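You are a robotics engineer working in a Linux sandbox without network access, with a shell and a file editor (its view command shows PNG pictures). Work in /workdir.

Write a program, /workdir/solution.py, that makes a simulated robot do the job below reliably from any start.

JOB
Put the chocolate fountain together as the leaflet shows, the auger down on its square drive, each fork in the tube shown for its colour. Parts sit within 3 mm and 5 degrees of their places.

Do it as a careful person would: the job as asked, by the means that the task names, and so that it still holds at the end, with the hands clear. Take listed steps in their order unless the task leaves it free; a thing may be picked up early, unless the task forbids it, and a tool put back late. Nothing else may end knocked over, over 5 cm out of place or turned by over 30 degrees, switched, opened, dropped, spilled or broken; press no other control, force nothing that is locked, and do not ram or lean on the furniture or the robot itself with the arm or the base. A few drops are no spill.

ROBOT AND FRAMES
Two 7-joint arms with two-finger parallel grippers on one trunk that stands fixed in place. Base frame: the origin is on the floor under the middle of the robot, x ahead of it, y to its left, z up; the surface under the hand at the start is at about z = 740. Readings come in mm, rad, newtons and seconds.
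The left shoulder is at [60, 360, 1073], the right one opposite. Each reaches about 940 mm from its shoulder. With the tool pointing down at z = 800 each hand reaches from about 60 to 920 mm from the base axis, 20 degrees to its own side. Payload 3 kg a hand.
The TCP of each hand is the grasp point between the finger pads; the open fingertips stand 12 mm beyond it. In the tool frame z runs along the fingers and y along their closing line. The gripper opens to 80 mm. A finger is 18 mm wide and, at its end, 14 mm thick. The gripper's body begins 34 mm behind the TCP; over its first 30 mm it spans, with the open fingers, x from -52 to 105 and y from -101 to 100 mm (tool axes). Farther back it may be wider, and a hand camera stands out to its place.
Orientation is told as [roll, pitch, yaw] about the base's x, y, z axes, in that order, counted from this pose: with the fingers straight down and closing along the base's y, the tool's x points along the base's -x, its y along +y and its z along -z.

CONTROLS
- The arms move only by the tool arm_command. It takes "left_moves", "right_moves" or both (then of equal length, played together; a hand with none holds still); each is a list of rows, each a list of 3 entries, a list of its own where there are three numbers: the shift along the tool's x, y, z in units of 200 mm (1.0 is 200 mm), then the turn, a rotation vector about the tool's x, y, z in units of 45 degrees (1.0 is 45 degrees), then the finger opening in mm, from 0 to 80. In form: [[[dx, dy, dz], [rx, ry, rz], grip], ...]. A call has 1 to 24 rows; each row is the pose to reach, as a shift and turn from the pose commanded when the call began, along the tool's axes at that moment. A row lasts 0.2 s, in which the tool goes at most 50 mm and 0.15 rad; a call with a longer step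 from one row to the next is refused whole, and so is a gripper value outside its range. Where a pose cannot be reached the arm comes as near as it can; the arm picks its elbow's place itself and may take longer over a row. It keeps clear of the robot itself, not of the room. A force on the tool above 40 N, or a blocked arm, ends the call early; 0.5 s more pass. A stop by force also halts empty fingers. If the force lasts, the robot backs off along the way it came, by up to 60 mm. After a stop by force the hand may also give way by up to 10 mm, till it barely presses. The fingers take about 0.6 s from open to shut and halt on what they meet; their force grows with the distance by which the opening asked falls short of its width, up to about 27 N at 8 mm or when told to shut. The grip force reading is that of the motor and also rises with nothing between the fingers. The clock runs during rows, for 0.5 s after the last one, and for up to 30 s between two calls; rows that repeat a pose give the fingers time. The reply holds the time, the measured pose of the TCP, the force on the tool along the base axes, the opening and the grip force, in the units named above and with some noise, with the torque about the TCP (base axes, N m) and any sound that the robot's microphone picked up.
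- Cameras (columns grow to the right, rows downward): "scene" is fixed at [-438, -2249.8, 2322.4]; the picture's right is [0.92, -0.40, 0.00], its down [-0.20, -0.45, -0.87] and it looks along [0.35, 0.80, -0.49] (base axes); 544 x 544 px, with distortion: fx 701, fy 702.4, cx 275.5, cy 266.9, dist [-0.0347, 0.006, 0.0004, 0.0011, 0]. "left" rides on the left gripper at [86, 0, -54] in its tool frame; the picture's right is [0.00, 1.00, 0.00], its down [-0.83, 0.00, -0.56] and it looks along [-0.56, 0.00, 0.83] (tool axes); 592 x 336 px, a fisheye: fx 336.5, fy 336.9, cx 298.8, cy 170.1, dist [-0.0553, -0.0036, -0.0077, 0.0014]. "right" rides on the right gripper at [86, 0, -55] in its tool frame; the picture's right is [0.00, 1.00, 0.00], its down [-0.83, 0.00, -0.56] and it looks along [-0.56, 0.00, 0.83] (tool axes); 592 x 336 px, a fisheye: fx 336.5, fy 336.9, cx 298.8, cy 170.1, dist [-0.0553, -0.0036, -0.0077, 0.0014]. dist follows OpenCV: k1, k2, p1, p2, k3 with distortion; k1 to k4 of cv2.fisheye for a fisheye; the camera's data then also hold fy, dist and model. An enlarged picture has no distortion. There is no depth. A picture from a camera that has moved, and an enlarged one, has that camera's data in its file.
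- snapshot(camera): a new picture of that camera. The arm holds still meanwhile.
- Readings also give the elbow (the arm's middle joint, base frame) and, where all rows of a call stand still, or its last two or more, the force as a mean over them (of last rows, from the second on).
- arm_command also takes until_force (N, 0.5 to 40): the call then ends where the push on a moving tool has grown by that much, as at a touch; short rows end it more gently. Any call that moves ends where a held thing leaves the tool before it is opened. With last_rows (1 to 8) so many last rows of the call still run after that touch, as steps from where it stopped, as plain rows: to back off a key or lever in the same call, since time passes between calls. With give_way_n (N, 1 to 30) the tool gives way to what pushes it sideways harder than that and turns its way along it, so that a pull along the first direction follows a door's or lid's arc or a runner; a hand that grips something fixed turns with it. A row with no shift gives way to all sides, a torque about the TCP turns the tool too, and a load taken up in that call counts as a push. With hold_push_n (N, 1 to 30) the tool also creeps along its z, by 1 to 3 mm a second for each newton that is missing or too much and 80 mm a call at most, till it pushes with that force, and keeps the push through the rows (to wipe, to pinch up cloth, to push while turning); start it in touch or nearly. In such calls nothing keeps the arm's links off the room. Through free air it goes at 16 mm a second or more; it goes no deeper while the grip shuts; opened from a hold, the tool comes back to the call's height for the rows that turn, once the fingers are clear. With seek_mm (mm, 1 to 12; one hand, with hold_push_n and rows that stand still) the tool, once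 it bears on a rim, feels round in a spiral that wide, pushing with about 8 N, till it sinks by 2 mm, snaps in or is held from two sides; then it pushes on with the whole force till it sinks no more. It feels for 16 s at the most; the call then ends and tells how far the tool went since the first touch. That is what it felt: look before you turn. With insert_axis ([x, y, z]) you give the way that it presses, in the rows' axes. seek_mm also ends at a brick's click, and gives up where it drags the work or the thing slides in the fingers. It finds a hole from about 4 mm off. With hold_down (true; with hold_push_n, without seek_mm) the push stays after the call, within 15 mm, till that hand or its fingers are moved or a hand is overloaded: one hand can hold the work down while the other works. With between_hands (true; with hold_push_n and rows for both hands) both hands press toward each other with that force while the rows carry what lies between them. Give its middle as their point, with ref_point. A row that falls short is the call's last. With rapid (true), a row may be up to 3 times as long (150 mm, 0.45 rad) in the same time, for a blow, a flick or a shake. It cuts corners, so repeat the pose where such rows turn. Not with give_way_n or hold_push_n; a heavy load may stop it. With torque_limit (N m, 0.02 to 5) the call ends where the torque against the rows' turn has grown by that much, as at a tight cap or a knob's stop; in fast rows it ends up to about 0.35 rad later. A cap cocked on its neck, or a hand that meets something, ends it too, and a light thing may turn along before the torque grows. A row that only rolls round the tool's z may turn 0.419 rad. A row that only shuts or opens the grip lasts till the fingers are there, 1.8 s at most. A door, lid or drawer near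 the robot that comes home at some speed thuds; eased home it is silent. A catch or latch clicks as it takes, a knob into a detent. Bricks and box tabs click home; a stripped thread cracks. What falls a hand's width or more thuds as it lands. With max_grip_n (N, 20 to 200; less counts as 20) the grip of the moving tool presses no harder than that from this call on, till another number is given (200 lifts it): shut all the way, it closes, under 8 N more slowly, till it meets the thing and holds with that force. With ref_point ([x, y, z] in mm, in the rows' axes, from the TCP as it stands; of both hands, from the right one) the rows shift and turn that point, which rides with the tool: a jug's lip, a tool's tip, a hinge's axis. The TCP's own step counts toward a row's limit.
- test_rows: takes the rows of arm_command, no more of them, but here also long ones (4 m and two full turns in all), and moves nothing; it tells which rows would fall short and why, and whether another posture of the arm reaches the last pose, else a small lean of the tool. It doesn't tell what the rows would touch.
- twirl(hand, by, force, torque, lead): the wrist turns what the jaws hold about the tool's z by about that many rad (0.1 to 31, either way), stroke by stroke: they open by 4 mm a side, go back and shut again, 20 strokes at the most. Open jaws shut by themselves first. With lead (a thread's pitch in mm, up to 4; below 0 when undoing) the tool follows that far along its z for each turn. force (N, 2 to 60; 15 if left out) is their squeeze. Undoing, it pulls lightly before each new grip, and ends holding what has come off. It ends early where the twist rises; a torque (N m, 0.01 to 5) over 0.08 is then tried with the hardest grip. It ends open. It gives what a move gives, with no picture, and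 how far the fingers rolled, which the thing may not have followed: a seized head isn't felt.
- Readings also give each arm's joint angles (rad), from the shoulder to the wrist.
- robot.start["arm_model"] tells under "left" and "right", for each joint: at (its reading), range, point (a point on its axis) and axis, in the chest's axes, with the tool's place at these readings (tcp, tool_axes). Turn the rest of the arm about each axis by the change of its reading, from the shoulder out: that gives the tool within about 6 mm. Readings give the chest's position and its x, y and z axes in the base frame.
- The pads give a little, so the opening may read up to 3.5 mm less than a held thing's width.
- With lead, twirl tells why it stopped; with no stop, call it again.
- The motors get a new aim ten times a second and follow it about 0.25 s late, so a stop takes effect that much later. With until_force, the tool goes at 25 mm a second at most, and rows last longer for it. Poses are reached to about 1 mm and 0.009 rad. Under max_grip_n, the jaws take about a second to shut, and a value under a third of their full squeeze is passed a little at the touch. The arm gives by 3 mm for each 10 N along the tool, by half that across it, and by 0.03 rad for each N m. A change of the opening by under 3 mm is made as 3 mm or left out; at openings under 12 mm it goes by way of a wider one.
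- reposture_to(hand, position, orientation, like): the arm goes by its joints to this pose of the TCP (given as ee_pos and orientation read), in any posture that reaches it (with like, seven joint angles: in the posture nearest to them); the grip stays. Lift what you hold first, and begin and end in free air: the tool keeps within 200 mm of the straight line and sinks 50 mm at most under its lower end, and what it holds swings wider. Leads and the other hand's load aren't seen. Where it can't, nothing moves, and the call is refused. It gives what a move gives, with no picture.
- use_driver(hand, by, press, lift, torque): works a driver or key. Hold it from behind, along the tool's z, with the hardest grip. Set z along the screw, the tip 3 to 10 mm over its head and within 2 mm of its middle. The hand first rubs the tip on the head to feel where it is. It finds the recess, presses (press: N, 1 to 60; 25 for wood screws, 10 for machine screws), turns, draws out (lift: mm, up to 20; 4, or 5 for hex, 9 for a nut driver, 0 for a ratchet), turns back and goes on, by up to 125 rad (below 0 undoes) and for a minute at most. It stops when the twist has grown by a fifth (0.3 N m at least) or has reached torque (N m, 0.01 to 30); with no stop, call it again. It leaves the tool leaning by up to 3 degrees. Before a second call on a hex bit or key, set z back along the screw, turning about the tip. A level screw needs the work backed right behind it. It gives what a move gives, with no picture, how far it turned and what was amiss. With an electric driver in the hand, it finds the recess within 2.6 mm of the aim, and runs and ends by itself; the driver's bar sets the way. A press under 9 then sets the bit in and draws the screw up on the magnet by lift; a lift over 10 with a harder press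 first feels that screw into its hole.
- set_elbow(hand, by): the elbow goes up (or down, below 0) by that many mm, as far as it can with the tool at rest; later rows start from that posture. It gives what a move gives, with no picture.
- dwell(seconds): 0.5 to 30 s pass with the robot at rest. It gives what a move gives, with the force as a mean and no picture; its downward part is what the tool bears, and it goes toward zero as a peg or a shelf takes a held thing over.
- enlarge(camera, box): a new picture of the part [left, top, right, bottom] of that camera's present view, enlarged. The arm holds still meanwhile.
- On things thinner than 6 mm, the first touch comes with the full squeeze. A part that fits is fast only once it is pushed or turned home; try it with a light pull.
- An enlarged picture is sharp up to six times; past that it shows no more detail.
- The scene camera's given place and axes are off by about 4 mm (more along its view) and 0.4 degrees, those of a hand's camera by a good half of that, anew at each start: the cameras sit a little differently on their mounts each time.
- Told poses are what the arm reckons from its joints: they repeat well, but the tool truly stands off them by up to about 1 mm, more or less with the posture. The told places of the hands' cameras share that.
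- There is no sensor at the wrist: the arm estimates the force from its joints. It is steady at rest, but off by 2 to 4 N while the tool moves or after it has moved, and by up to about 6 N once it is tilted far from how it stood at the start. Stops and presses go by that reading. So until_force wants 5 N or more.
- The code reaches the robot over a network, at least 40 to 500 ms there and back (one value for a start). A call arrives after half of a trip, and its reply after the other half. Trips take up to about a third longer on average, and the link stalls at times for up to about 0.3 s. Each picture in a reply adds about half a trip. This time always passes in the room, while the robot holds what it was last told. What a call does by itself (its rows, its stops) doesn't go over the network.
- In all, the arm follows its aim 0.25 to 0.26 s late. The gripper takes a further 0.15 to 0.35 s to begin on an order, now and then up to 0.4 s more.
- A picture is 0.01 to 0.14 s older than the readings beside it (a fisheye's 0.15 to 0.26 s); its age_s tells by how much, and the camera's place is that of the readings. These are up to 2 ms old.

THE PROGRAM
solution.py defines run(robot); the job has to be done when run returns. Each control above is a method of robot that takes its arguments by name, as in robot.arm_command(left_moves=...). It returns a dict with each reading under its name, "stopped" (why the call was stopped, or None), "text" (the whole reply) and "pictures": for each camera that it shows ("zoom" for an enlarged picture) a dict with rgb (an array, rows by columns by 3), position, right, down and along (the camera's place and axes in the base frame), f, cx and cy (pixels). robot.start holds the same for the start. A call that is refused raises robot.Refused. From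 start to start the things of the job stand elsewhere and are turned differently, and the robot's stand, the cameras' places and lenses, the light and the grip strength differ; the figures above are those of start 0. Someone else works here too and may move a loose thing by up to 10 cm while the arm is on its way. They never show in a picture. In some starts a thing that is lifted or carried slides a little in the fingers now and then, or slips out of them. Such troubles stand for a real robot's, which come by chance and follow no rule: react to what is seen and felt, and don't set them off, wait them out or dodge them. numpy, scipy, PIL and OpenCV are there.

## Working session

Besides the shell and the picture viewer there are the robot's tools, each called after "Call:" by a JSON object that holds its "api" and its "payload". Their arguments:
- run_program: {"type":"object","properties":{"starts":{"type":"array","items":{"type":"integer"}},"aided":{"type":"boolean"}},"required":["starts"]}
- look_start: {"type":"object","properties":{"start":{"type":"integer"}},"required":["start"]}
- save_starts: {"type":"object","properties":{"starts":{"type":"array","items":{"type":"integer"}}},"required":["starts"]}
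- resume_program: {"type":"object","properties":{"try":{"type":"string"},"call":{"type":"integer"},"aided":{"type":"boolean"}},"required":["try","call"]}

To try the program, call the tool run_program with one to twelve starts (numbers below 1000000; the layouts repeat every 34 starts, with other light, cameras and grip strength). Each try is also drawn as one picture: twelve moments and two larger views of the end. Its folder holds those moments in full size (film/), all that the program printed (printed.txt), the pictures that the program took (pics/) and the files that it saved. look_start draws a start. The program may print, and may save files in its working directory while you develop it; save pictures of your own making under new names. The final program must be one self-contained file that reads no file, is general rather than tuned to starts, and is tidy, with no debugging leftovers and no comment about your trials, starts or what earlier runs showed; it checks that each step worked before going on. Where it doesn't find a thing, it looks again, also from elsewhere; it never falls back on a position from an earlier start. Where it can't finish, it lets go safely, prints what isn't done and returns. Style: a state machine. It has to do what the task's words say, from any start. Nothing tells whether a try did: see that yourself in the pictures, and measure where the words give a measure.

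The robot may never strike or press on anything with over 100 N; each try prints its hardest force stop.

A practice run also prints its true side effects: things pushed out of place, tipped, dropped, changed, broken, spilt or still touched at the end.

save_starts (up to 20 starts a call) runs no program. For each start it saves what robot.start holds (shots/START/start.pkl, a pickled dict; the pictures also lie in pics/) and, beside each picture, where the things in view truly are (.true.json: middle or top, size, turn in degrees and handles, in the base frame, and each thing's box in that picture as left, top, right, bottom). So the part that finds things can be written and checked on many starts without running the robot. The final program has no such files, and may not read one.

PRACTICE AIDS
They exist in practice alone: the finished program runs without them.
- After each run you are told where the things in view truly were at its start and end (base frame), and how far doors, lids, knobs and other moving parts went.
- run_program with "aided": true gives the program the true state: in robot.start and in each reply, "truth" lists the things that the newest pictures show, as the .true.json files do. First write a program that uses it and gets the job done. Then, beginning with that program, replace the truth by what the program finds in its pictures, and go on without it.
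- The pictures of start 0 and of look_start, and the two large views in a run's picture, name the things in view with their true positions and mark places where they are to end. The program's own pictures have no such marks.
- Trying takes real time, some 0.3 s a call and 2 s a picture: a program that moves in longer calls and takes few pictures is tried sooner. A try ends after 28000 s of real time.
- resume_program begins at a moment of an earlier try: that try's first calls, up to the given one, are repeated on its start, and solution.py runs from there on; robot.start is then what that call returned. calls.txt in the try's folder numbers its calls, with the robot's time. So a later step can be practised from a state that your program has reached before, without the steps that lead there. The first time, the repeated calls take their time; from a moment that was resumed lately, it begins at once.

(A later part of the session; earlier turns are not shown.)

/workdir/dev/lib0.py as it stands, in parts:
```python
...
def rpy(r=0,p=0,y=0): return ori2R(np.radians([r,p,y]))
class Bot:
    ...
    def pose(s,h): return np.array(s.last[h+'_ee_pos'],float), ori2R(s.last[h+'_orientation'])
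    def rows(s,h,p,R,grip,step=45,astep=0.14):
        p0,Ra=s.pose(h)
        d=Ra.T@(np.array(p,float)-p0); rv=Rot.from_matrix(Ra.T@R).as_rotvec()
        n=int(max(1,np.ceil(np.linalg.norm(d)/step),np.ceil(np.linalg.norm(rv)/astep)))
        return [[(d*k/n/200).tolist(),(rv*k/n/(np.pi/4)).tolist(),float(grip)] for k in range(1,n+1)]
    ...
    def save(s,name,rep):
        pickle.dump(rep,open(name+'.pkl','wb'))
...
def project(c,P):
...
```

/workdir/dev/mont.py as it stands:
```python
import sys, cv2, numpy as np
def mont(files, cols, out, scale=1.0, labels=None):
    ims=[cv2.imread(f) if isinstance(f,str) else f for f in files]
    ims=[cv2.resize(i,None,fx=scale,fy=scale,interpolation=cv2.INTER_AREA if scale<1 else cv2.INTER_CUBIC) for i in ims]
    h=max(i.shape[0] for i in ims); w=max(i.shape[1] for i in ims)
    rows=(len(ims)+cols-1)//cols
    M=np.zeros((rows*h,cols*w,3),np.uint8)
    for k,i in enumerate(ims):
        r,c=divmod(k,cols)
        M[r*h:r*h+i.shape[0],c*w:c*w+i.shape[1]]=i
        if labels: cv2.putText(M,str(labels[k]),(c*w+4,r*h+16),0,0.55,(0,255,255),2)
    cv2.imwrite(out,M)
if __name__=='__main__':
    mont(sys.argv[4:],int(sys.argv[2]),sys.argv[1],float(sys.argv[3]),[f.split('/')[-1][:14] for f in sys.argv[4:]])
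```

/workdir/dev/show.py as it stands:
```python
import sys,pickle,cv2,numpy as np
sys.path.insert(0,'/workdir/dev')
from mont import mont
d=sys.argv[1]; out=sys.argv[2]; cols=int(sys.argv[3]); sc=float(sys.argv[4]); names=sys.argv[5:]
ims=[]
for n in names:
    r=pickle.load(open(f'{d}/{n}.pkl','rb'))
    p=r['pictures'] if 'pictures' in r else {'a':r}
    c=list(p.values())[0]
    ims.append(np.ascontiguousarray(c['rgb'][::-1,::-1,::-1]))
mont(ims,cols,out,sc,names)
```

View /workdir/v/a.png

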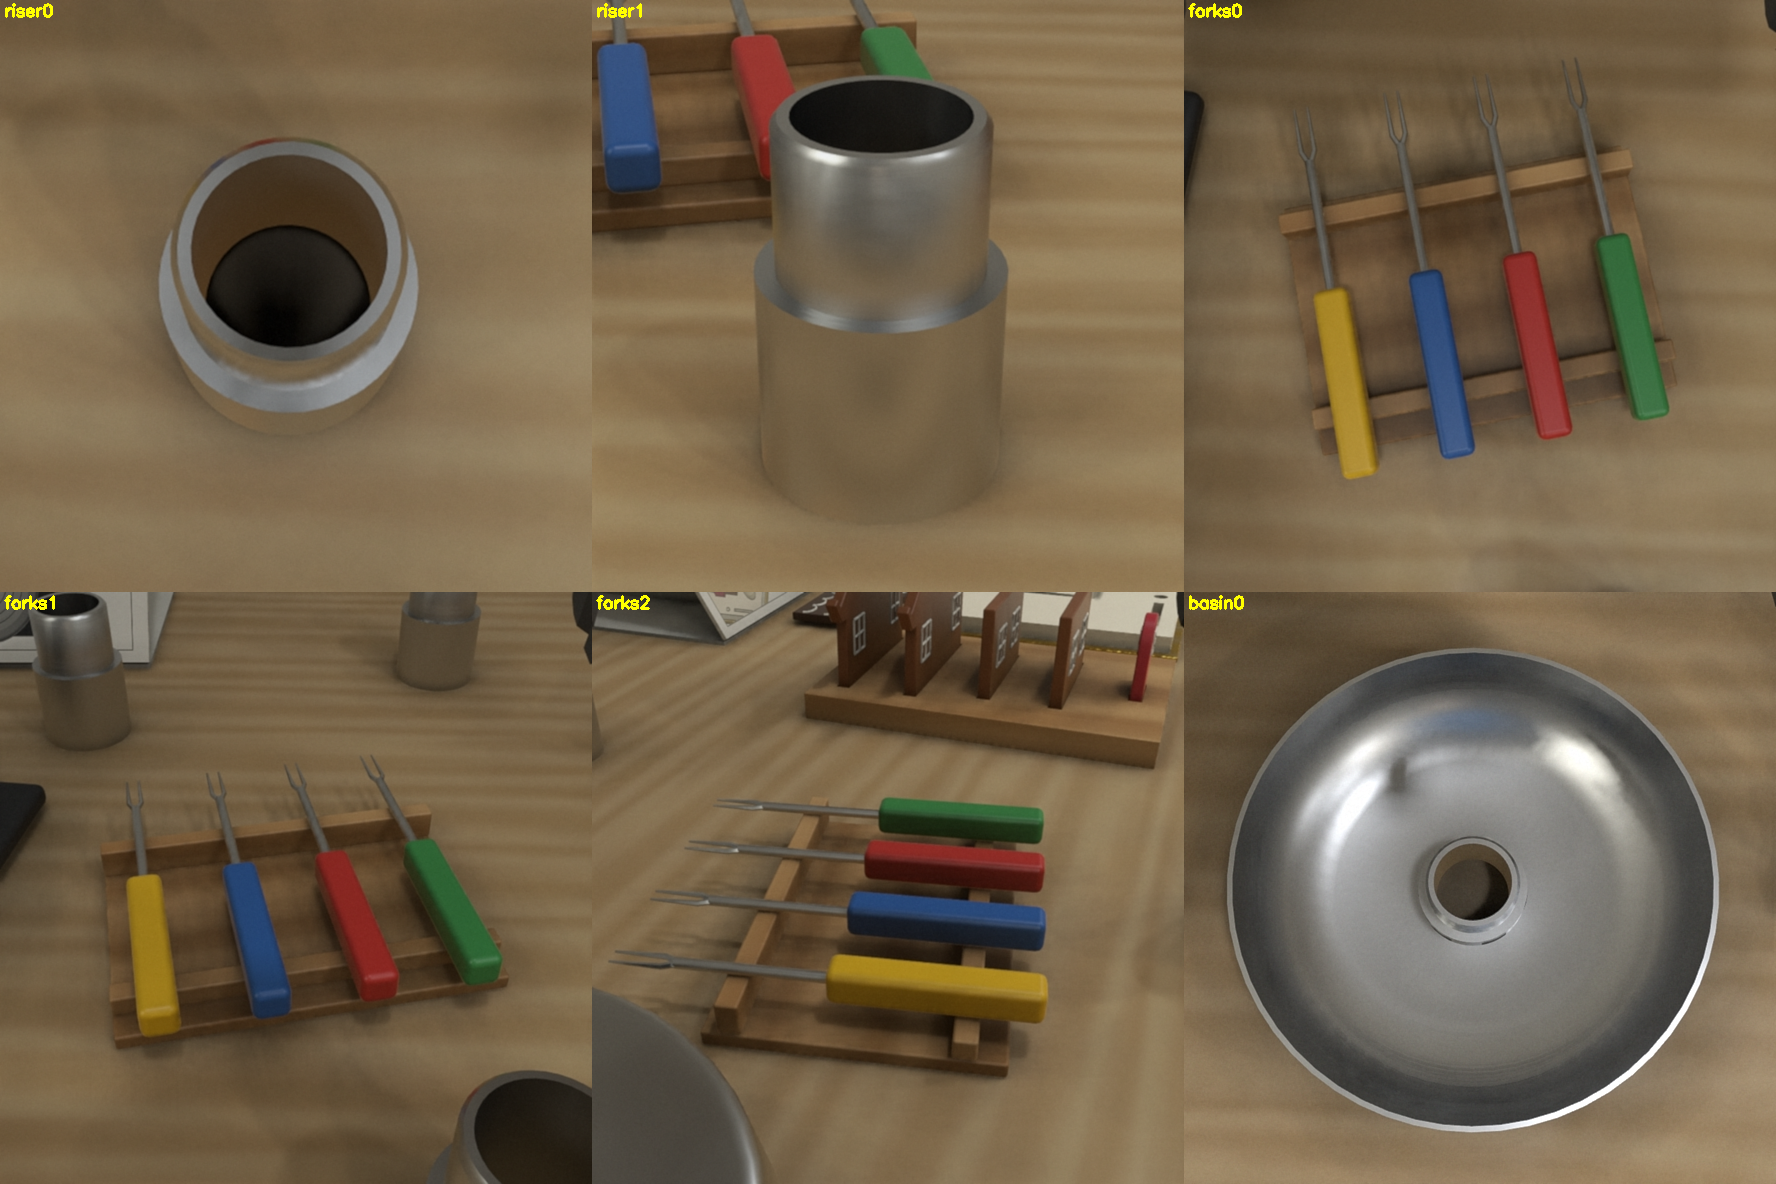

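View /workdir/v/b.png

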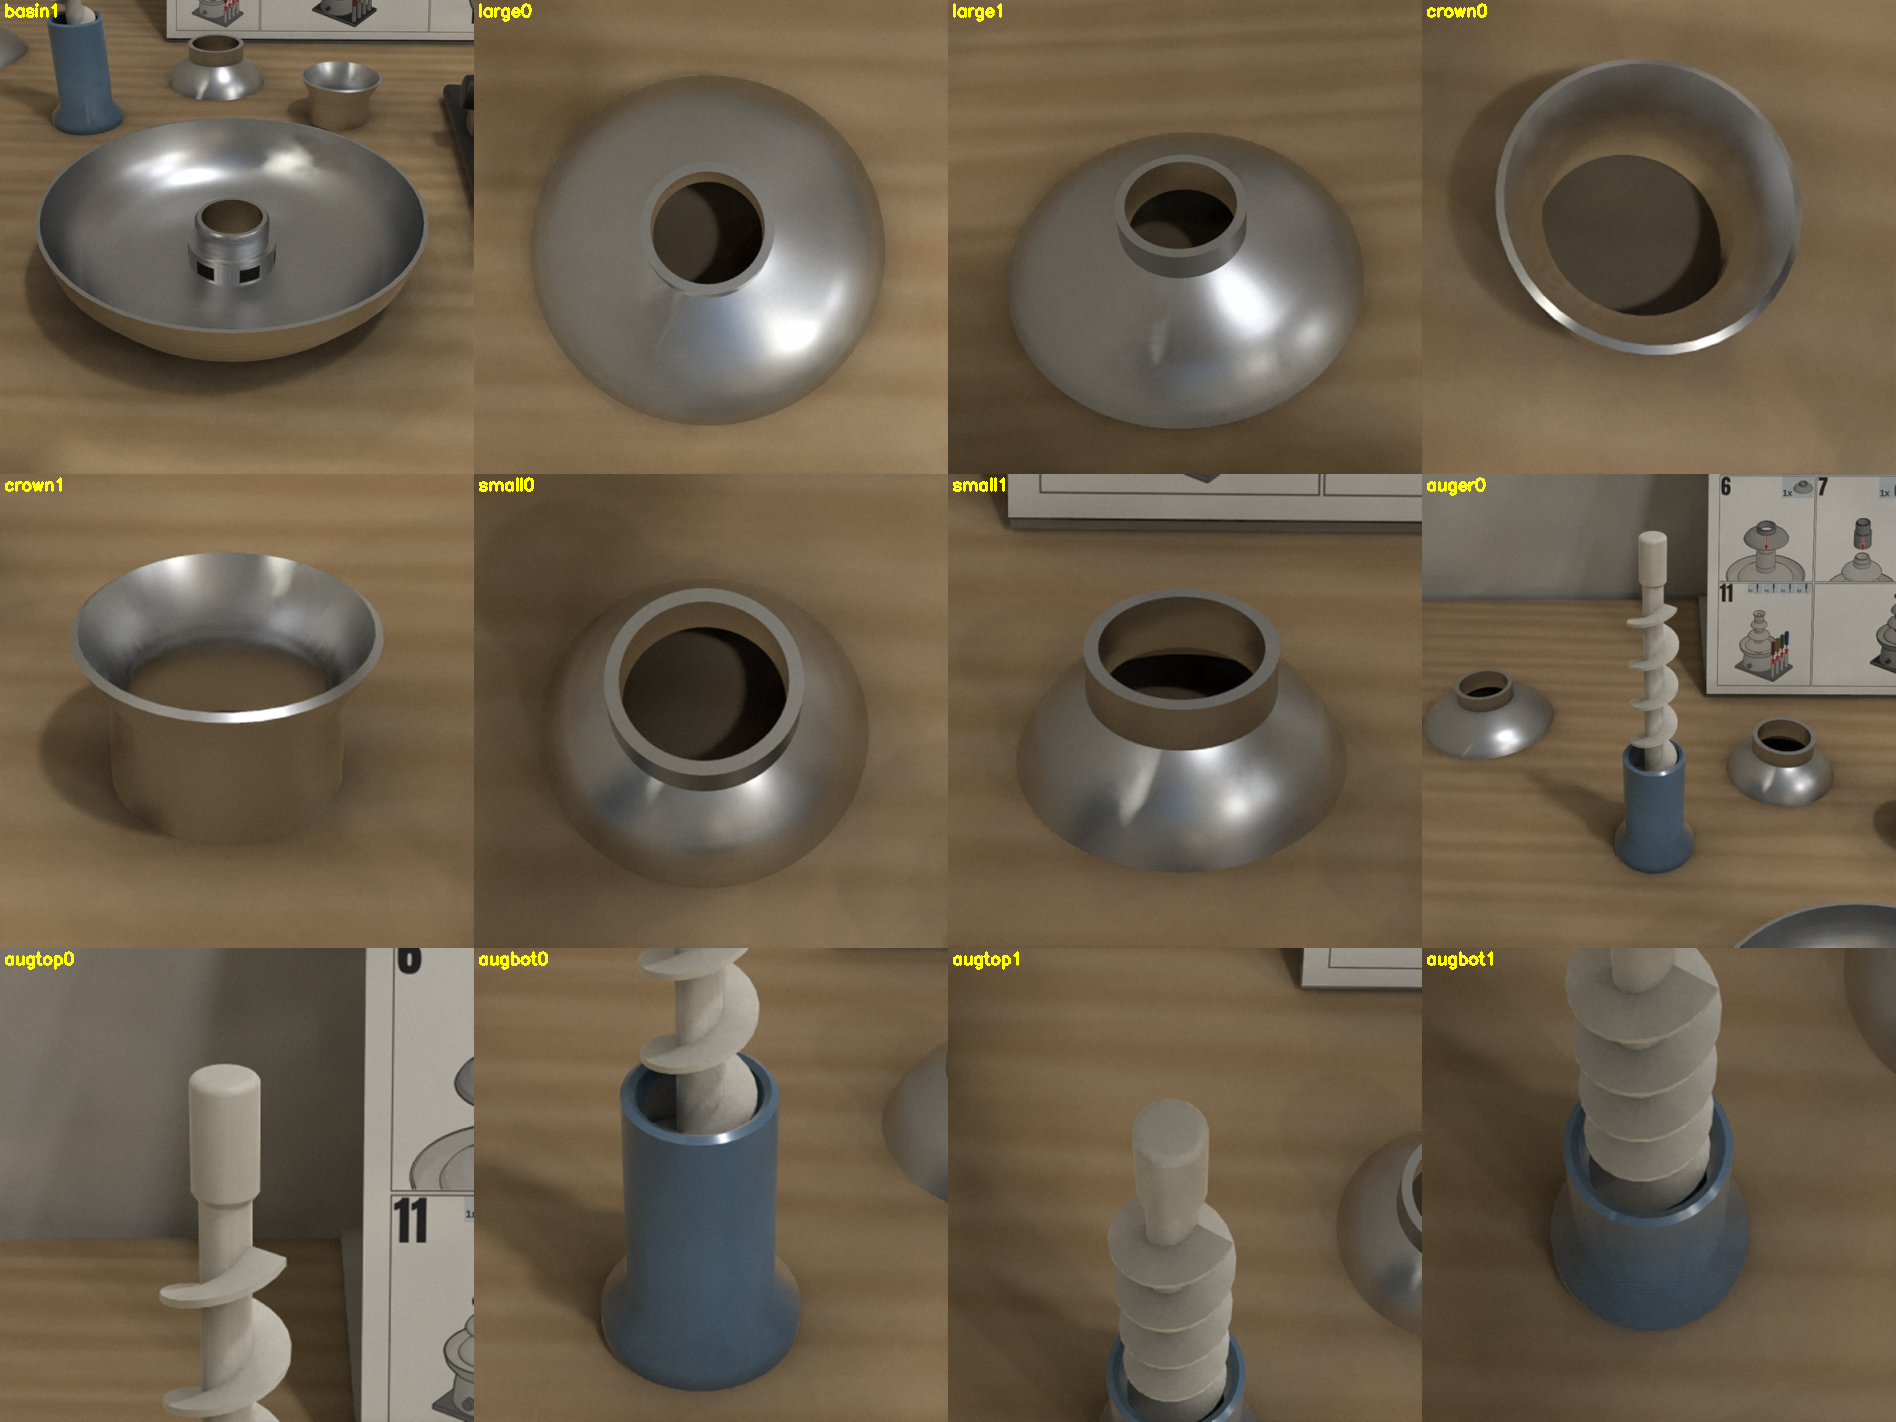

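```bash
cd /workdir; cat > dev/meas.py <<'E'
import sys,pickle,cv2,numpy as np
sys.path.insert(0,'/workdir/dev')
from lib0 import project
from scipy.optimize import minimize
from scipy.ndimage import map_coordinates, gaussian_filter
from scipy.signal import find_peaks
def load(d,n):
    r=pickle.load(open(f'{d}/{n}.pkl','rb')); c=list(r['pictures'].values())[0]
    im=np.log(c['rgb'].astype(np.float32)+10); im=cv2.GaussianBlur(im,(0,0),1.0)
    c['gx']=cv2.Sobel(im,-1,1,0)/8; c['gy']=cv2.Sobel(im,-1,0,1)/8
    return c
A=np.linspace(0,2*np.pi,120,endpoint=False)
def score(c,x,y,z,r,A=A):
    P=np.c_[x+r*np.cos(A),y+r*np.sin(A),z+0*A]; u=project(c,P)
    t=project(c,np.c_[x+r*np.cos(A+.01),y+r*np.sin(A+.01),z+0*A])-u; t/=np.linalg.norm(t,axis=1)[:,None]
    g=0
    for k in range(3):
        g=g+(map_coordinates(c['gx'][...,k],u.T[::-1],order=1)*t[:,1]-map_coordinates(c['gy'][...,k],u.T[::-1],order=1)*t[:,0])**2
    return np.mean(g**.25)
def best(c,x,y,z,rs,rng=5):
    b=max(((score(c,x+dx,y+dy,z,r),x+dx,y+dy,r) for dx in np.arange(-rng,rng+.1,.5) for dy in np.arange(-rng,rng+.1,.5) for r in rs))
    o=minimize(lambda p:-score(c,p[0],p[1],z,p[2]),b[1:],method='Nelder-Mead',options=dict(initial_simplex=np.array(b[1:])+np.r_[np.zeros((1,3)),np.eye(3)*.3]))
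    return o.x,-o.fun
def radial(c,x,y,z,r0,r1):
    rs=np.arange(r0,r1,.05); s=np.array([score(c,x,y,z,r) for r in rs]); p,_=find_peaks(s,prominence=.015)
    return [(round(rs[i],2),round(s[i],2)) for i in p]
def rz(c,x,y,rr,zz,A=A,n=10):
    from scipy.ndimage import maximum_filter
    S=np.array([[score(c,x,y,z,r,A) for r in rr] for z in zz]); m=(S==maximum_filter(S,7))
    o=sorted([(round(S[i,j],3),round(rr[j],2),round(zz[i]-740,2)) for i,j in zip(*np.nonzero(m))],reverse=True)[:n]
    return [tuple(map(float,t)) for t in o]
if __name__=='__main__':
  d='runs/005_start0'
  for n,x,y,z,rs,rr in [('riser0',510,-300,809,[15],(10,25)),('riser1',510,-300,809,[15],(10,25)),('large0',425,450,776,[19],(15,26)),('large1',425,450,776,[19],(15,26)),('small0',793,207,773,[19],(15,26)),('small1',793,207,773,[19],(15,26)),('crown0',723,114,773,[29],(20,33)),('crown1',723,114,773,[29],(20,33)),('basin0',543,193,780,[94],(85,100)),('basin1',543,193,780,[94],(85,100))]:
    c=load(d,n); p,s=best(c,x,y,z,rs); print(n,p.round(2),round(s,2),[(float(a),float(b)) for a,b in radial(c,p[0],p[1],z,*rr)])
    if n[-1]=='1':
        R={'ri':25,'la':70,'sm':44,'cr':32,'ba':26}[n[:2]]
        print('   near',rz(c,p[0],p[1],np.arange(12,R,.4),np.arange(736,z+3,.5),np.linspace(np.pi*.55,np.pi*1.45,50)))
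        print('   far',rz(c,p[0],p[1],np.arange(12,R,.4),np.arange(736,z+3,.5),np.linspace(-np.pi*.45,np.pi*.45,50),5))
E
time python3 dev/meas.py
```

```text
riser0 [ 510.57 -299.13   15.06] 0.71 [(15.05, 0.71), (17.25, 0.39), (18.15, 0.24), (20.0, 0.14)]
riser1 [ 509.47 -299.15   14.92] 0.8 [(14.9, 0.8), (17.15, 0.36)]
   near [(0.798, 14.8, 69.0), (0.293, 21.6, 40.5), (0.213, 14.8, 36.0), (0.193, 18.4, 41.0), (0.156, 22.8, 2.0), (0.151, 18.8, 63.5), (0.143, 21.2, 65.0), (0.136, 18.8, 59.5), (0.135, 20.8, 62.0), (0.133, 18.4, 45.0)]
   far [(0.77, 14.8, 69.0), (0.333, 12.0, 57.0), (0.295, 19.2, 53.5), (0.272, 22.8, 52.0), (0.153, 22.8, 69.5)]
large0 [424.63 450.95  19.15] 0.66 [(15.8, 0.29), (19.15, 0.66), (22.6, 0.23)]
large1 [425.2  451.06  19.18] 0.65 [(19.2, 0.65), (22.65, 0.32)]
   near [(0.741, 19.2, 36.0), (0.493, 22.4, 23.5), (0.352, 66.4, 0.0), (0.344, 22.4, 35.5), (0.297, 12.8, 22.0), (0.262, 12.0, 8.0), (0.231, 12.0, 38.5), (0.187, 31.6, 37.5), (0.146, 65.2, 8.5), (0.143, 64.0, 5.0)]
   far [(0.754, 18.8, 21.5), (0.567, 19.2, 36.0), (0.31, 22.4, 36.5), (0.253, 63.6, 4.5), (0.247, 34.0, 2.5)]
small0 [793.21 207.95  19.13] 0.67 [(19.15, 0.67), (22.55, 0.46)]
small1 [793.55 208.    19.1 ] 0.69 [(19.1, 0.69), (22.55, 0.35)]
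   near [(0.751, 19.2, 33.0), (0.539, 22.4, 21.0), (0.407, 22.4, 33.0), (0.323, 15.6, 14.5), (0.277, 13.2, 31.0), (0.255, 40.0, 0.0), (0.199, 12.0, 35.5), (0.131, 24.4, -3.5), (0.129, 35.2, 10.5), (0.129, 22.4, -4.0)]
   far [(0.596, 19.2, 33.0), (0.468, 18.8, 18.0), (0.415, 24.0, 12.0), (0.4, 14.4, 19.5), (0.381, 12.4, 21.0)]
crown0 [723.5  115.3   29.02] 0.44 [(22.0, 0.17), (27.35, 0.3), (29.0, 0.44)]
crown1 [723.23 115.38  29.14] 0.39 [(26.2, 0.23), (29.15, 0.39)]
   near [(0.535, 27.6, 34.0), (0.347, 23.2, 28.5), (0.317, 18.4, 25.0), (0.31, 12.0, 20.5), (0.166, 22.4, 0.0), (0.14, 12.4, 35.0), (0.137, 26.0, 3.0), (0.13, 31.6, 7.5), (0.127, 24.4, 24.0), (0.123, 18.4, -4.0)]
   far [(0.35, 27.6, 34.0), (0.33, 29.2, 33.0), (0.256, 12.4, 6.0), (0.244, 19.2, 19.0), (0.224, 18.8, 1.5)]
basin0 [543.11 194.2   94.41] 0.5 [(92.2, 0.61), (94.4, 0.5)]
basin1 [544.61 195.66  93.73] 0.36 [(91.55, 0.24), (93.7, 0.36)]
   near [(0.483, 17.6, -0.5), (0.479, 16.8, 31.0), (0.473, 13.6, 28.5), (0.405, 17.2, 7.0), (0.363, 22.0, 11.5), (0.356, 12.0, 24.0), (0.235, 18.0, 24.0), (0.234, 20.8, 15.0), (0.234, 13.6, 20.5), (0.227, 17.6, 13.5)]
   far [(0.549, 17.6, 28.5), (0.53, 14.0, 31.0), (0.316, 12.4, 11.0), (0.299, 17.6, 7.0), (0.206, 18.4, 41.5)]
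real	0m8.636s
user	0m8.481s
sys	0m0.191s
```

```bash
cd /workdir; cat > dev/m2.py <<'E'
from meas import *
from scipy.optimize import least_squares
d='runs/005_start0'
def ray(c,u):
    v=np.array(c['right'])*(u[0]-c['cx'])/c['f']+np.array(c['down'])*(u[1]-c['cy'])/c['f']+np.array(c['along']); return v/np.linalg.norm(v)
def tri(obs):
    A=0;b=0
    for c,u in obs:
        v=ray(c,(591-u[0],591-u[1])); M=np.eye(3)-np.outer(v,v); A=A+M; b=b+M@c['position']
    return np.linalg.solve(A,b)
b0,b1,b2,d0,d1,d2=[load(d,n) for n in 'base0 base1 base2 drive0 drive1 drive2'.split()]
tip=tri([(d0,(299.5,805-592)),(d1,(891-592,769-592)),(d2,(1497-1184,778-592))]); print('tip',tip)
T=[tri([(b0,a),(b1,(b[0]-592,b[1])),(b2,(c[0]-1184,c[1]))]) for a,b,c in [((147,447),(721,341),(1295,204)),((227,458),(809,349),(1294,239)),((307,470),(900,358),(1293,279)),((388,483),(995,367),(1293,327))]]
ex=np.array([np.cos(np.radians(172)),np.sin(np.radians(172)),0]); ey=np.array([-ex[1],ex[0],0])
def loc(p): return np.round([(p-tip)@ex,(p-tip)@ey,p[2]-740],1)
for t in T: print(t,loc(t))
print('dir',np.degrees(np.arctan2(*(T[3]-T[0])[1::-1])))
print('centre',loc(np.array([632,-37,797.])))
print('corner',loc(tri([(b0,(407,516)),(b1,(1033-592,543)),(b2,(1275-1184,503))])),loc(tri([(b0,(440,165)),(b1,(1026-592,266)),(b2,(1726-1184,431))])),loc(tri([(b0,(131,479)),(b1,(681-592,501))])))
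for n,c in (('d0',d0),('d1',d1),('d2',d2)):
    print(n,rz(c,tip[0],tip[1],np.arange(10,18,.2),np.arange(810,850,.4),n=6))
for n,c in (('b0',b0),('b1',b1),('b2',b2)):
    print(n,rz(c,tip[0],tip[1],np.arange(55,78,.4),np.arange(740,830,.8),n=6))
for t in T:
    p,s=best(b0,t[0],t[1],t[2],[5],3); print(p,s,radial(b0,p[0],p[1],t[2],2,10))
f0,f1,f2=[load(d,'forks%d'%i) for i in range(3)]
print('fork tip',tri([(f0,(1304-1184,113)),(f1,(134,783-592)),(f2,(613-592,957-592))]))
print('fork neck top',tri([(f0,(1331-1184,290)),(f1,(144,876-592)),(f2,(831-592,962-592))]))
print('fork end top',tri([(f0,(1361-1184,472)),(f1,(159,1011-592)),(f2,(1044-592,985-592))]))
print('tine w',np.hypot(14,2)/f0['f']*300)
a0,a1,a2=[load(d,n) for n in ('augtop0','augtop1','augbot0')]
print('auger',tri([(a0,(225/.8,(1080-947)/.8)),(a1,((1171-947)/.8,(1133-947)/.8))]), 71/.8/a0['f']*np.linalg.norm(np.array([718,300,945])-a0['position']))
print(rz(a2,718,301,np.arange(12,28,.3),np.arange(738,820,.5),n=6))
E
cd dev; time python3 -c "
import os; os.chdir('..'); exec(open('dev/m2.py').read())"
```

```text
Traceback (most recent call last):
  File "<string>", line 2, in <module>
    import os; os.chdir('..'); exec(open('dev/m2.py').read())
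                               ~~~~^^^^^^^^^^^^^^^^^^^^^^^^^^
  File "<string>", line 1, in <module>
ModuleNotFoundError: No module named 'meas'

real	0m0.031s
user	0m0.031s
sys	0m0.000s
```

```bash
cd /workdir; time python3 dev/m2.py
```

```text
tip [663.78175913 -42.04684549 855.54716465]
[550.08415008  30.65559094 834.35491772] [122.7 -56.2  94.4]
[544.75329141  -6.15108897 834.13433282] [122.9 -19.   94.1]
[539.22780595 -42.79782851 834.14844033] [123.2  18.1  94.1]
[533.74257754 -79.66784259 834.23600168] [123.5  55.4  94.2]
dir -98.4256274758482
centre [32.2 -0.6 57. ]
corner [142.   78.8  13.6] [-79.5  80.3  13.9] [141.8 -80.3  12.5]
d0 [(0.507, 14.6, 99.2), (0.356, 14.6, 88.0), (0.301, 16.6, 94.4), (0.299, 13.0, 103.2), (0.218, 11.4, 78.0), (0.179, 12.8, 74.0)]
d1 [(0.42, 14.8, 97.6), (0.376, 12.8, 99.6), (0.343, 14.8, 86.0), (0.229, 12.2, 96.0), (0.221, 10.2, 94.8), (0.215, 11.2, 83.6)]
d2 [(0.333, 15.2, 98.0), (0.283, 12.4, 99.6), (0.268, 14.2, 85.6), (0.264, 15.4, 86.4), (0.218, 11.6, 95.6), (0.218, 10.4, 82.8)]
b0 [(0.52, 64.2, 86.4), (0.294, 70.2, 75.2), (0.238, 74.2, 22.4), (0.237, 74.6, 26.4), (0.229, 76.2, 39.2), (0.223, 77.8, 61.6)]
b1 [(0.378, 65.4, 84.0), (0.261, 69.4, 87.2), (0.216, 75.0, 20.0), (0.216, 75.0, 16.8), (0.206, 55.4, 76.0), (0.205, 77.4, 33.6)]
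b2 [(0.285, 65.4, 84.0), (0.223, 75.0, 16.0), (0.223, 73.4, 14.4), (0.197, 55.0, 75.2), (0.193, 59.0, 78.4), (0.183, 66.6, 6.4)]
[550.06372288  31.10895075   4.96061079] 0.9281111323503464 [(np.float64(4.95), np.float64(0.93)), (np.float64(8.0), np.float64(0.63))]
[544.80793243  -5.69470383   4.89757926] 0.9116504765088363 [(np.float64(4.9), np.float64(0.91)), (np.float64(8.05), np.float64(0.67))]
[539.46401741 -42.81038682   5.05775133] 0.8271098656723154 [(np.float64(5.05), np.float64(0.83)), (np.float64(8.0), np.float64(0.67))]
[534.06499786 -79.78696427   4.95581601] 0.8669958993610066 [(np.float64(4.95), np.float64(0.87)), (np.float64(8.0), np.float64(0.6))]
fork tip [ 721.23202152 -179.1821272   760.17696377]
fork neck top [ 649.72849515 -193.78201104  766.47862863]
fork end top [ 584.94820877 -206.60425214  765.91512018]
tine w 5.263822192455688
auger [717.34802488 301.52698455 953.03011475] 14.29778662516554
[(0.302, 16.5, 77.0), (0.287, 14.7, 75.5), (0.284, 13.2, 74.0), (0.268, 18.6, 75.5), (0.258, 14.1, 71.5), (0.205, 27.0, 2.0)]
real	0m5.646s
user	0m5.693s
sys	0m0.148s
```

```bash
cd /workdir; cat >> dev/lib0.py <<'E'
def PR(p): return np.array(p[:3],float), rpy(0,p[4],p[3])
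def path(b,h,a,c,grip=None,**kw):
    a=np.array(a,float); c=np.array(c,float)
    if grip is not None: b.grip[h]=grip
    n=int(max(1,np.ceil(np.linalg.norm(c[:3]-a[:3])/45),np.ceil(np.hypot(*(c[3:]-a[3:]))/8)))
    P=[a+(c-a)*k/n for k in range(1,n+1)]
    while P:
        p0,Ra=b.pose(h); rows=[]
        for q in P[:18]:
            p,R=PR(q); rows.append([(Ra.T@(p-p0)/200).tolist(),(Rot.from_matrix(Ra.T@R).as_rotvec()/(np.pi/4)).tolist(),b.grip[h]])
        P=P[18:]
        b.last=b.r.arm_command(**{h+'_moves':rows},**kw)
        if b.last['stopped']: break
    L=b.last
    print(h,c,'->',L[h+'_ee_pos'],np.round(np.degrees(L[h+'_orientation']),1),'q',L[h+'_joint angles'],'E',L[h+'_elbow'],'F',L[h+'_contact_force'],'stop',L['stopped'],'t',L['time'])
    return c
E
cat > dev/e1.py <<'E'
def run(robot):
    b=Bot(robot)
    l=list(b.pose('left')[0])+[0,0]; r=list(b.pose('right')[0])+[0,0]
    t=time.time(); x=robot.test_rows(left_moves=[[[-1,0,0],[0,0,0],80],[[-3,0,0],[0,0,0],80]]); print(x, time.time()-t)
    t=time.time(); x=robot.test_rows(left_moves=[[[0,0,0],[0,0,-2],80],[[0,0,0],[0,0,-3],80]]); print(x['text'], time.time()-t)
    l=path(b,'left',l,[450,350,1200,-90,0])
    r=path(b,'right',r,[550,-250,1150,180,0])
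    r=path(b,'right',r,[450,-100,1150,90,-90],grip=13)
    def pic(h,n):
        b.save(n,robot.snapshot(camera=h)); b.save(n+'z',robot.enlarge(camera=h,box=[130,0,466,336]))
    l=path(b,'left',l,[450,200,1330,-90,0]); pic('left','a')
    l=path(b,'left',l,[450,-20,1380,-90,20]); pic('left','b')
    l=path(b,'left',l,[450,-100,1300,0,0]); pic('left','c')
    l=path(b,'left',l,[450,-100,1200,0,0],grip=30); pic('left','d'); b.save('ds',robot.snapshot(camera='scene')); b.save('dl',b.last)
    l=path(b,'left',l,[450,-100,1300,0,0])
    l=path(b,'left',l,[450,300,1250,-90,0],grip=80)
    r=path(b,'right',r,[550,-250,1150,180,0])
    r=path(b,'right',r,[550,-100,1150,0,0],grip=80)
    l=path(b,'left',l,[550,250,1250,-90,-45]); pic('left','e'); b.save('el',b.last)
    r=path(b,'right',r,[550,-100,1150,90,0]); pic('left','f'); b.save('fl',b.last)
E
cat dev/lib0.py dev/e1.py > solution.py
```

```text
(no output)
```

Call:
{"api": "run_program", "payload": {"starts": [11]}}

```text
start 11: the program crashed; ended at 20 s after 16 calls; force stops 0; side effects: none; picture: runs/006_start11/film.png
truly, at the start (base frame, mm): fountain base middle [633.0, 38.0, 797.0], turned 180.0 degrees; fountain basin middle [602.0, 252.0, 760.0], turned -92.0 degrees; riser tube middle [598.0, -363.0, 774.0], turned -164.0 degrees; large tier middle [560.0, 457.0, 758.0], turned 37.0 degrees; riser tube middle [686.0, -134.0, 774.0], turned 68.0 degrees; medium tier middle [833.0, 463.0, 757.0], turned -172.0 degrees; riser tube middle [829.0, -354.0, 774.0], turned -110.0 degrees; small tier middle [791.0, 190.0, 756.0], turned -78.0 degrees; fountain crown middle [815.0, 51.0, 756.0], turned -17.0 degrees; auger middle [811.0, 306.0, 850.0], turned -119.0 degrees; dipping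 fork middle [569.0, -231.0, 760.0], turned -68.0 degrees; dipping fork middle [543.0, -164.0, 760.0], turned -68.0 degrees; dipping fork middle [582.0, -264.0, 760.0], turned -68.0 degrees; dipping fork middle [556.0, -198.0, 760.0], turned -68.0 degrees; fork rest middle [551.0, -219.0, 749.0], turned -68.0 degrees; side wall middle [623.0, -495.0, 776.0], turned -90.0 degrees
truly, at the end (base frame, mm): fountain base middle [633.0, 38.0, 797.0], turned 180.0 degrees; fountain basin middle [602.0, 252.0, 760.0], turned -92.0 degrees; riser tube middle [598.0, -363.0, 774.0], turned -164.0 degrees; large tier middle [560.0, 457.0, 758.0], turned 37.0 degrees; riser tube middle [686.0, -134.0, 774.0], turned 68.0 degrees; medium tier middle [833.0, 463.0, 757.0], turned -172.0 degrees; riser tube middle [829.0, -354.0, 774.0], turned -110.0 degrees; small tier middle [791.0, 190.0, 756.0], turned -78.0 degrees; fountain crown middle [815.0, 51.0, 756.0], turned -17.0 degrees; auger middle [811.0, 306.0, 850.0], turned -119.0 degrees; dipping fork middle [569.0, -231.0, 760.0], turned -68.0 degrees; dipping fork middle [543.0, -164.0, 760.0], turned -68.0 degrees; dipping fork middle [582.0, -264.0, 760.0], turned -68.0 degrees; dipping fork middle [556.0, -198.0, 760.0], turned -68.0 degrees; fork rest middle [551.0, -219.0, 749.0], turned -68.0 degrees
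{'stopped': None, 'text': 'left hand would fall short: row 2 (row 2: the arm is stretched; short by 330.0 mm and 0.0 rad; no clear posture reaches the last pose from here)', 'left hand would fall short': 'row 2 (row 2: the arm is stretched; short by 330.0 mm and 0.0 rad; no clear posture reaches the last pose from here)', 'pictures': {}} 0.512423038482666
every row is in reach 0.14996027946472168
left [ 450.  350. 1200.  -90.    0.] -> [450.0, 349.8, 1199.9] [ -0.2  -0.2 -90. ] q [0.323, -0.552, -0.232, 2.262, -0.119, 1.422, -1.429] E [-26.1, 408.9, 1383.9] F [0.7, 0.0, -0.9] stop None t 3.3
right [ 550. -250. 1150.  180.    0.] -> [550.3, -249.5, 1149.9] [ 1.000e-01  2.000e-01 -1.799e+02] q [0.202, -0.183, 0.019, 2.073, 0.0, 1.25, -2.923] E [83.0, -354.1, 1399.1] F [-0.2, -1.2, 0.1] stop None t 9.4
right [ 450. -100. 1150.   90.  -90.] -> [450.3, -100.4, 1150.4] [ 43.3 -90.   46.7] q [0.187, -0.302, -0.023, 2.59, 1.676, 1.442, -2.295] E [44.9, -364.9, 1399.1] F [0.1, -3.2, -1.6] stop None t 13.3
left [ 450.  200. 1330.  -90.    0.] -> [448.7, 199.8, 1330.1] [  0.1   0.4 -90.2] q [0.422, -0.361, -0.021, 1.782, -0.014, 1.723, -1.175] E [29.0, 375.9, 1397.7] F [-0.4, 0.9, -0.3] stop None t 15.0
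left [ 450.  -20. 1380.  -90.   20.] -> [448.5, -10.5, 1376.8] [  0.1  18.6 -89.9] q [0.913, 0.513, -0.087, 0.468, -0.258, 2.386, -0.908] E [205.0, 185.2, 1308.1] F [-0.7, -0.3, 0.9] stop None t 18.1
left [ 450. -100. 1300.    0.    0.] -> [448.8, -9.9, 1376.1] [  0.   18.7 -89.9] q [0.909, 0.513, -0.086, 0.471, -0.258, 2.388, -0.906] E [205.0, 185.9, 1308.0] F [-0.3, -0.2, 0.9] stop None t 19.5
Traceback (most recent call last):
  File "solution.py", line 83, in run
    l=path(b,'left',l,[450,-100,1200,0,0],grip=30); pic('left','d'); b.save('ds',robot.snapshot(camera='scene')); b.save('dl',b.last)
  File "solution.py", line 65, in path
    b.last=b.r.arm_command(**{h+'_moves':rows},**kw)
           ~~~~~~~~~~~~~~~^^^^^^^^^^^^^^^^^^^^^^^^^^
Refused: row 1 steps farther than a row can; nothing moved
```

```bash
cd /workdir; cat > dev/kin.py <<'E'
import numpy as np
def unit(v): return v/np.maximum(np.linalg.norm(v,axis=-1,keepdims=True),1e-9)
def dot(a,b): return (a*b).sum(-1)
def axes(P):
    y,t=np.radians(P[...,3]),np.radians(P[...,4]); cy,sy,ct,st=np.cos(y),np.sin(y),np.cos(t),np.sin(t)
    return np.stack([-ct*cy,-ct*sy,st],-1),np.stack([-sy,cy,0*y],-1),np.stack([-st*cy,-st*sy,-ct],-1)
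def arm(h,P):
    S=np.array([60,360 if h=='left' else -360,1073.]); X,Y,Z=axes(P); C=P[...,:3]-207*Z
    W=C-88*unit(C-S)
    for _ in range(8):
        D=np.linalg.norm(W-S,axis=-1); u=unit(W-S); up=unit(np.array([0,0,1.])-u*u[...,2:])
        d=np.clip(D,100,719)
        a=np.arccos((392.8**2+d*d-326.6**2)/(2*392.8*d))
        E=W+392.8*(np.sin(a)[...,None]*up-np.cos(a)[...,None]*u)
        a=a+0.2116
        F=np.cos(a)[...,None]*u-np.sin(a)[...,None]*up
        out=unit(F-Z*dot(F,Z)[...,None]); W=C-88*out
    side=np.cross(Z,out)
    q6=np.arccos(dot(F,Z)); q7=np.arctan2(dot(out,Y),-dot(out,X))
    n=np.cross(u,up); q5=np.arctan2(dot(np.cross(n,side),F),dot(n,side))
    return dict(D=D,E=E,W=W,q5=q5,q6=q6,q7=q7,side=side)
if __name__=='__main__':
  for h,p,q,E in [('left',[450,350,1200,-90,0],[0.323,-0.552,-0.232,2.262,-0.119,1.422,-1.429],[-26.1,408.9,1383.9]),('right',[550,-250,1150,180,0],[0.202,-0.183,0.019,2.073,0.0,1.25,-2.923],[83,-354,1399]),('right',[450,-100,1150,90,-90],[0.187,-0.302,-0.023,2.59,1.676,1.442,-2.295],[44.9,-364.9,1399.1]),('left',[450,200,1330,-90,0],[0.422,-0.361,-0.021,1.782,-0.014,1.723,-1.175],[29,375.9,1397.7]),('left',[448.5,-10.5,1376.8,-90,18.6],[0.913,0.513,-0.087,0.468,-0.258,2.386,-0.908],[205,185.2,1308])]:
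    print(h,{k:np.round(v,2) for k,v in arm(h,np.array(p,float)).items()},'\n   ',q,E)
E
python3 dev/kin.py
```

```text
left {'D': np.float64(450.37), 'E': array([ -30.13,  362.31, 1386.91]), 'W': array([ 362.03,  352.26, 1407.  ]), 'q5': np.float64(0.0), 'q6': np.float64(1.41), 'q7': np.float64(1.55), 'side': array([-0.03, -1.  ,  0.  ])} 
    [0.323, -0.552, -0.232, 2.262, -0.119, 1.422, -1.429] [-26.1, 408.9, 1383.9]
right {'D': np.float64(502.21), 'E': array([  83.05, -354.83, 1398.74]), 'W': array([ 464.14, -269.28, 1357.  ]), 'q5': np.float64(0.0), 'q6': np.float64(1.25), 'q7': np.float64(-2.92), 'side': array([ 0.22, -0.98,  0.  ])} 
    [0.202, -0.183, 0.019, 2.073, 0.0, 1.25, -2.923] [83, -354, 1399]
right {'D': np.float64(355.28), 'E': array([  45.36, -362.39, 1399.26]), 'W': array([ 384.16, -307.  , 1208.39]), 'q5': np.float64(1.68), 'q6': np.float64(1.45), 'q7': np.float64(-2.3), 'side': array([-0.66, -0.  , -0.75])} 
    [0.187, -0.302, -0.023, 2.59, 1.676, 1.442, -2.295] [44.9, -364.9, 1399.1]
left {'D': np.float64(571.44), 'E': array([  28.75,  372.82, 1397.85]), 'W': array([ 368.59,  233.4 , 1537.  ]), 'q5': np.float64(0.0), 'q6': np.float64(1.72), 'q7': np.float64(1.18), 'side': array([-0.38, -0.93,  0.  ])} 
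    [0.422, -0.361, -0.021, 1.782, -0.014, 1.723, -1.175] [29, 375.9, 1397.7]
left {'D': np.float64(719.71), 'E': array([ 200.15,  192.27, 1316.63]), 'W': array([ 380.51,  -23.58, 1590.81]), 'q5': np.float64(0.3), 'q6': np.float64(2.36), 'q7': np.float64(0.88), 'side': array([-0.63, -0.73, -0.25])} 
    [0.913, 0.513, -0.087, 0.468, -0.258, 2.386, -0.908] [205, 185.2, 1308]
```

```bash
cd /workdir; cat > dev/e1.py <<'E'
def run(robot):
    b=Bot(robot)
    l=list(b.pose('left')[0])+[0,0]; r=list(b.pose('right')[0])+[0,0]
    l=path(b,'left',l,[450,350,1200,-90,0])
    r=path(b,'right',r,[550,-250,1150,180,0])
    r=path(b,'right',r,[450,-50,1100,90,-90],grip=13)
    def pic(h,n):
        b.save(n,robot.snapshot(camera=h)); b.save(n+'z',robot.enlarge(camera=h,box=[130,0,466,336]))
    l=path(b,'left',l,[450,100,1300,-90,0]); pic('left','a')
    l=path(b,'left',l,[450,-50,1220,-90,0]); pic('left','b')
    l=path(b,'left',l,[450,-50,1220,0,0]); pic('left','c')
    l=path(b,'left',l,[450,-50,1145,0,0],grip=30); pic('left','d'); b.save('ds',robot.snapshot(camera='scene')); b.save('dr',robot.snapshot(camera='right'))
    l=path(b,'left',l,[450,-50,1220,0,0])
    l=path(b,'left',l,[450,300,1250,-90,0],grip=80)
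    r=path(b,'right',r,[550,-250,1150,180,0])
    r=path(b,'right',r,[550,-100,1100,0,0],grip=80)
    l=path(b,'left',l,[550,220,1250,-90,-50]); pic('left','e'); b.save('es',robot.snapshot(camera='scene'))
    r=path(b,'right',r,[550,-100,1100,90,0]); pic('left','f'); b.save('fs',robot.snapshot(camera='scene'))
    r=path(b,'right',r,[550,-100,1100,180,0]); pic('left','g')
    pic('right','h')
E
cat dev/lib0.py dev/e1.py > solution.py
```

```text
(no output)
```

Call:
{"api": "run_program", "payload": {"starts": [11], "aided": true}}

```text
start 11: the program ran to its end; ended at 50 s after 36 calls; force stops 0; side effects: none; picture: runs/007_start11/film.png
truly, at the start (base frame, mm): fountain base middle [633.0, 38.0, 797.0], turned 180.0 degrees; fountain basin middle [602.0, 252.0, 760.0], turned -92.0 degrees; riser tube middle [598.0, -363.0, 774.0], turned -164.0 degrees; large tier middle [560.0, 457.0, 758.0], turned 37.0 degrees; riser tube middle [686.0, -134.0, 774.0], turned 68.0 degrees; medium tier middle [833.0, 463.0, 757.0], turned -172.0 degrees; riser tube middle [829.0, -354.0, 774.0], turned -110.0 degrees; small tier middle [791.0, 190.0, 756.0], turned -78.0 degrees; fountain crown middle [815.0, 51.0, 756.0], turned -17.0 degrees; auger middle [811.0, 306.0, 850.0], turned -119.0 degrees; dipping fork middle [569.0, -231.0, 760.0], turned -68.0 degrees; dipping fork middle [543.0, -164.0, 760.0], turned -68.0 degrees; dipping fork middle [582.0, -264.0, 760.0], turned -68.0 degrees; dipping fork middle [556.0, -198.0, 760.0], turned -68.0 degrees; fork rest middle [551.0, -219.0, 749.0], turned -68.0 degrees; side wall middle [623.0, -495.0, 776.0], turned -90.0 degrees
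truly, at the end (base frame, mm): fountain base middle [633.0, 38.0, 797.0], turned 180.0 degrees; fountain basin middle [602.0, 252.0, 760.0], turned -92.0 degrees; riser tube middle [598.0, -363.0, 774.0], turned -164.0 degrees; large tier middle [560.0, 457.0, 758.0], turned 37.0 degrees; riser tube middle [686.0, -134.0, 774.0], turned 68.0 degrees; medium tier middle [833.0, 463.0, 757.0], turned -172.0 degrees; riser tube middle [829.0, -354.0, 774.0], turned -110.0 degrees; small tier middle [791.0, 190.0, 756.0], turned -78.0 degrees; fountain crown middle [815.0, 51.0, 756.0], turned -17.0 degrees; auger middle [811.0, 306.0, 850.0], turned -119.0 degrees; dipping fork middle [569.0, -231.0, 760.0], turned -68.0 degrees; dipping fork middle [543.0, -164.0, 760.0], turned -68.0 degrees; dipping fork middle [582.0, -264.0, 760.0], turned -68.0 degrees; dipping fork middle [556.0, -198.0, 760.0], turned -68.0 degrees; fork rest middle [551.0, -219.0, 749.0], turned -68.0 degrees
e+02] q [0.202, -0.185, 0.016, 2.077, 0.005, 1.246, -2.927] E [82.0, -354.1, 1399.1] F [-1.1, -1.0, -1.5] stop None t 9.0
right [ 450.  -50. 1100.   90.  -90.] -> [449.8, -50.3, 1099.6] [ 63.3 -90.   26.5] q [0.248, -0.164, 0.054, 2.576, 1.806, 1.375, -2.433] E [87.9, -347.9, 1398.1] F [0.7, -1.3, -0.3] stop None t 12.8
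left [ 450.  100. 1300.  -90.    0.] -> [448.6, 101.5, 1301.3] [  0.   -0.1 -90.2] q [0.478, -0.253, 0.089, 1.754, 0.024, 1.639, -1.007] E [57.0, 352.9, 1399.7] F [-0.4, 0.0, -1.0] stop None t 15.4
left [ 450.  -50. 1220.  -90.    0.] -> [450.0, -50.3, 1219.6] [  0.    0.  -90.2] q [0.572, 0.016, 0.241, 1.669, -0.003, 1.459, -0.761] E [121.0, 297.0, 1388.0] F [-0.6, -1.1, 0.2] stop None t 17.8
left [ 450.  -50. 1220.    0.    0.] -> [450.6, -50.3, 1220.4] [ 0.  -0.2 -0.1] q [0.569, 0.016, 0.246, 1.667, -0.007, 1.457, 0.813] E [121.0, 297.0, 1388.0] F [0.6, 0.6, -0.8] stop None t 22.1
left [ 450.  -50. 1145.    0.    0.] -> [450.1, -50.4, 1145.2] [-0.1  0.1  0.3] q [0.564, 0.016, 0.248, 1.859, -0.002, 1.269, 0.817] E [120.9, 298.0, 1388.2] F [-0.1, -0.6, -0.6] stop None t 23.6
left [ 450.  -50. 1220.    0.    0.] -> [450.1, -49.8, 1220.2] [-0.1  0.   0.3] q [0.56, 0.012, 0.251, 1.67, -0.002, 1.457, 0.817] E [120.0, 297.8, 1388.1] F [1.0, -0.7, -0.8] stop None t 25.6
left [ 450.  300. 1250.  -90.    0.] -> [451.1, 299.0, 1250.4] [ -0.1   0.1 -90.6] q [0.543, -0.527, -0.286, 2.107, -0.143, 1.546, -1.283] E [-4.9, 427.1, 1385.9] F [-0.1, -1.1, -0.6] stop None t 28.7
right [ 550. -250. 1150.  180.    0.] -> [549.9, -249.6, 1150.6] [   0.3   -0.4 -179.8] q [0.195, -0.18, 0.024, 2.065, 0.002, 1.264, -2.923] E [84.0, -353.0, 1399.0] F [-1.5, -0.7, 0.6] stop None t 32.6
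right [ 550. -100. 1100.    0.    0.] -> [550.1, -100.2, 1099.9] [-0.3  0.1  0.2] q [0.192, 0.003, 0.297, 1.99, -0.005, 1.154, 0.487] E [134.1, -320.9, 1389.0] F [0.6, -2.0, -0.7] stop None t 38.8
left [ 550.  220. 1250.  -90.  -50.] -> [550.9, 220.3, 1250.8] [  0.  -49.8 -89.9] q [0.737, -0.293, -0.651, 2.032, 0.714, 1.318, -1.648] E [72.1, 416.0, 1394.2] F [2.0, -0.1, -0.9] stop None t 40.8
right [ 550. -100. 1100.   90.    0.] -> [550.2, -99.7, 1099.7] [ 0.1 -0.1 89.9] q [0.195, 0.003, 0.293, 1.99, 0.002, 1.15, -1.082] E [133.8, -320.8, 1389.1] F [-0.8, -0.8, -1.1] stop None t 44.7
right [ 550. -100. 1100.  180.    0.] -> [549.7, -100.2, 1100.2] [  -0.2    0.4 -179.8] q [0.201, -0.005, 0.286, 2.0, 0.002, 1.138, -2.658] E [131.1, -321.8, 1388.8] F [1.0, -0.8, 0.9] stop None t 48.8
```

```bash
cd /workdir; python3 dev/show.py runs/007_start11 v/a.png 3 1 a b c d dr h e f g; python3 - <<'E'
import sys,pickle; sys.path.insert(0,'dev')
from mont import mont
import numpy as np,cv2
ims=[np.ascontiguousarray(pickle.load(open(f'runs/007_start11/{n}.pkl','rb'))['pictures']['scene']['rgb'][...,::-1]) for n in('ds','es','fs')]
mont(ims,3,'v/b.png')
a=cv2.imread('v/a.png'); b=cv2.imread('v/b.png'); b=np.pad(b,((0,0),(0,a.shape[1]-b.shape[1]),(0,0))); cv2.imwrite('v/a.png',np.vstack([a,b]))
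E
```

```text
(no output)
```

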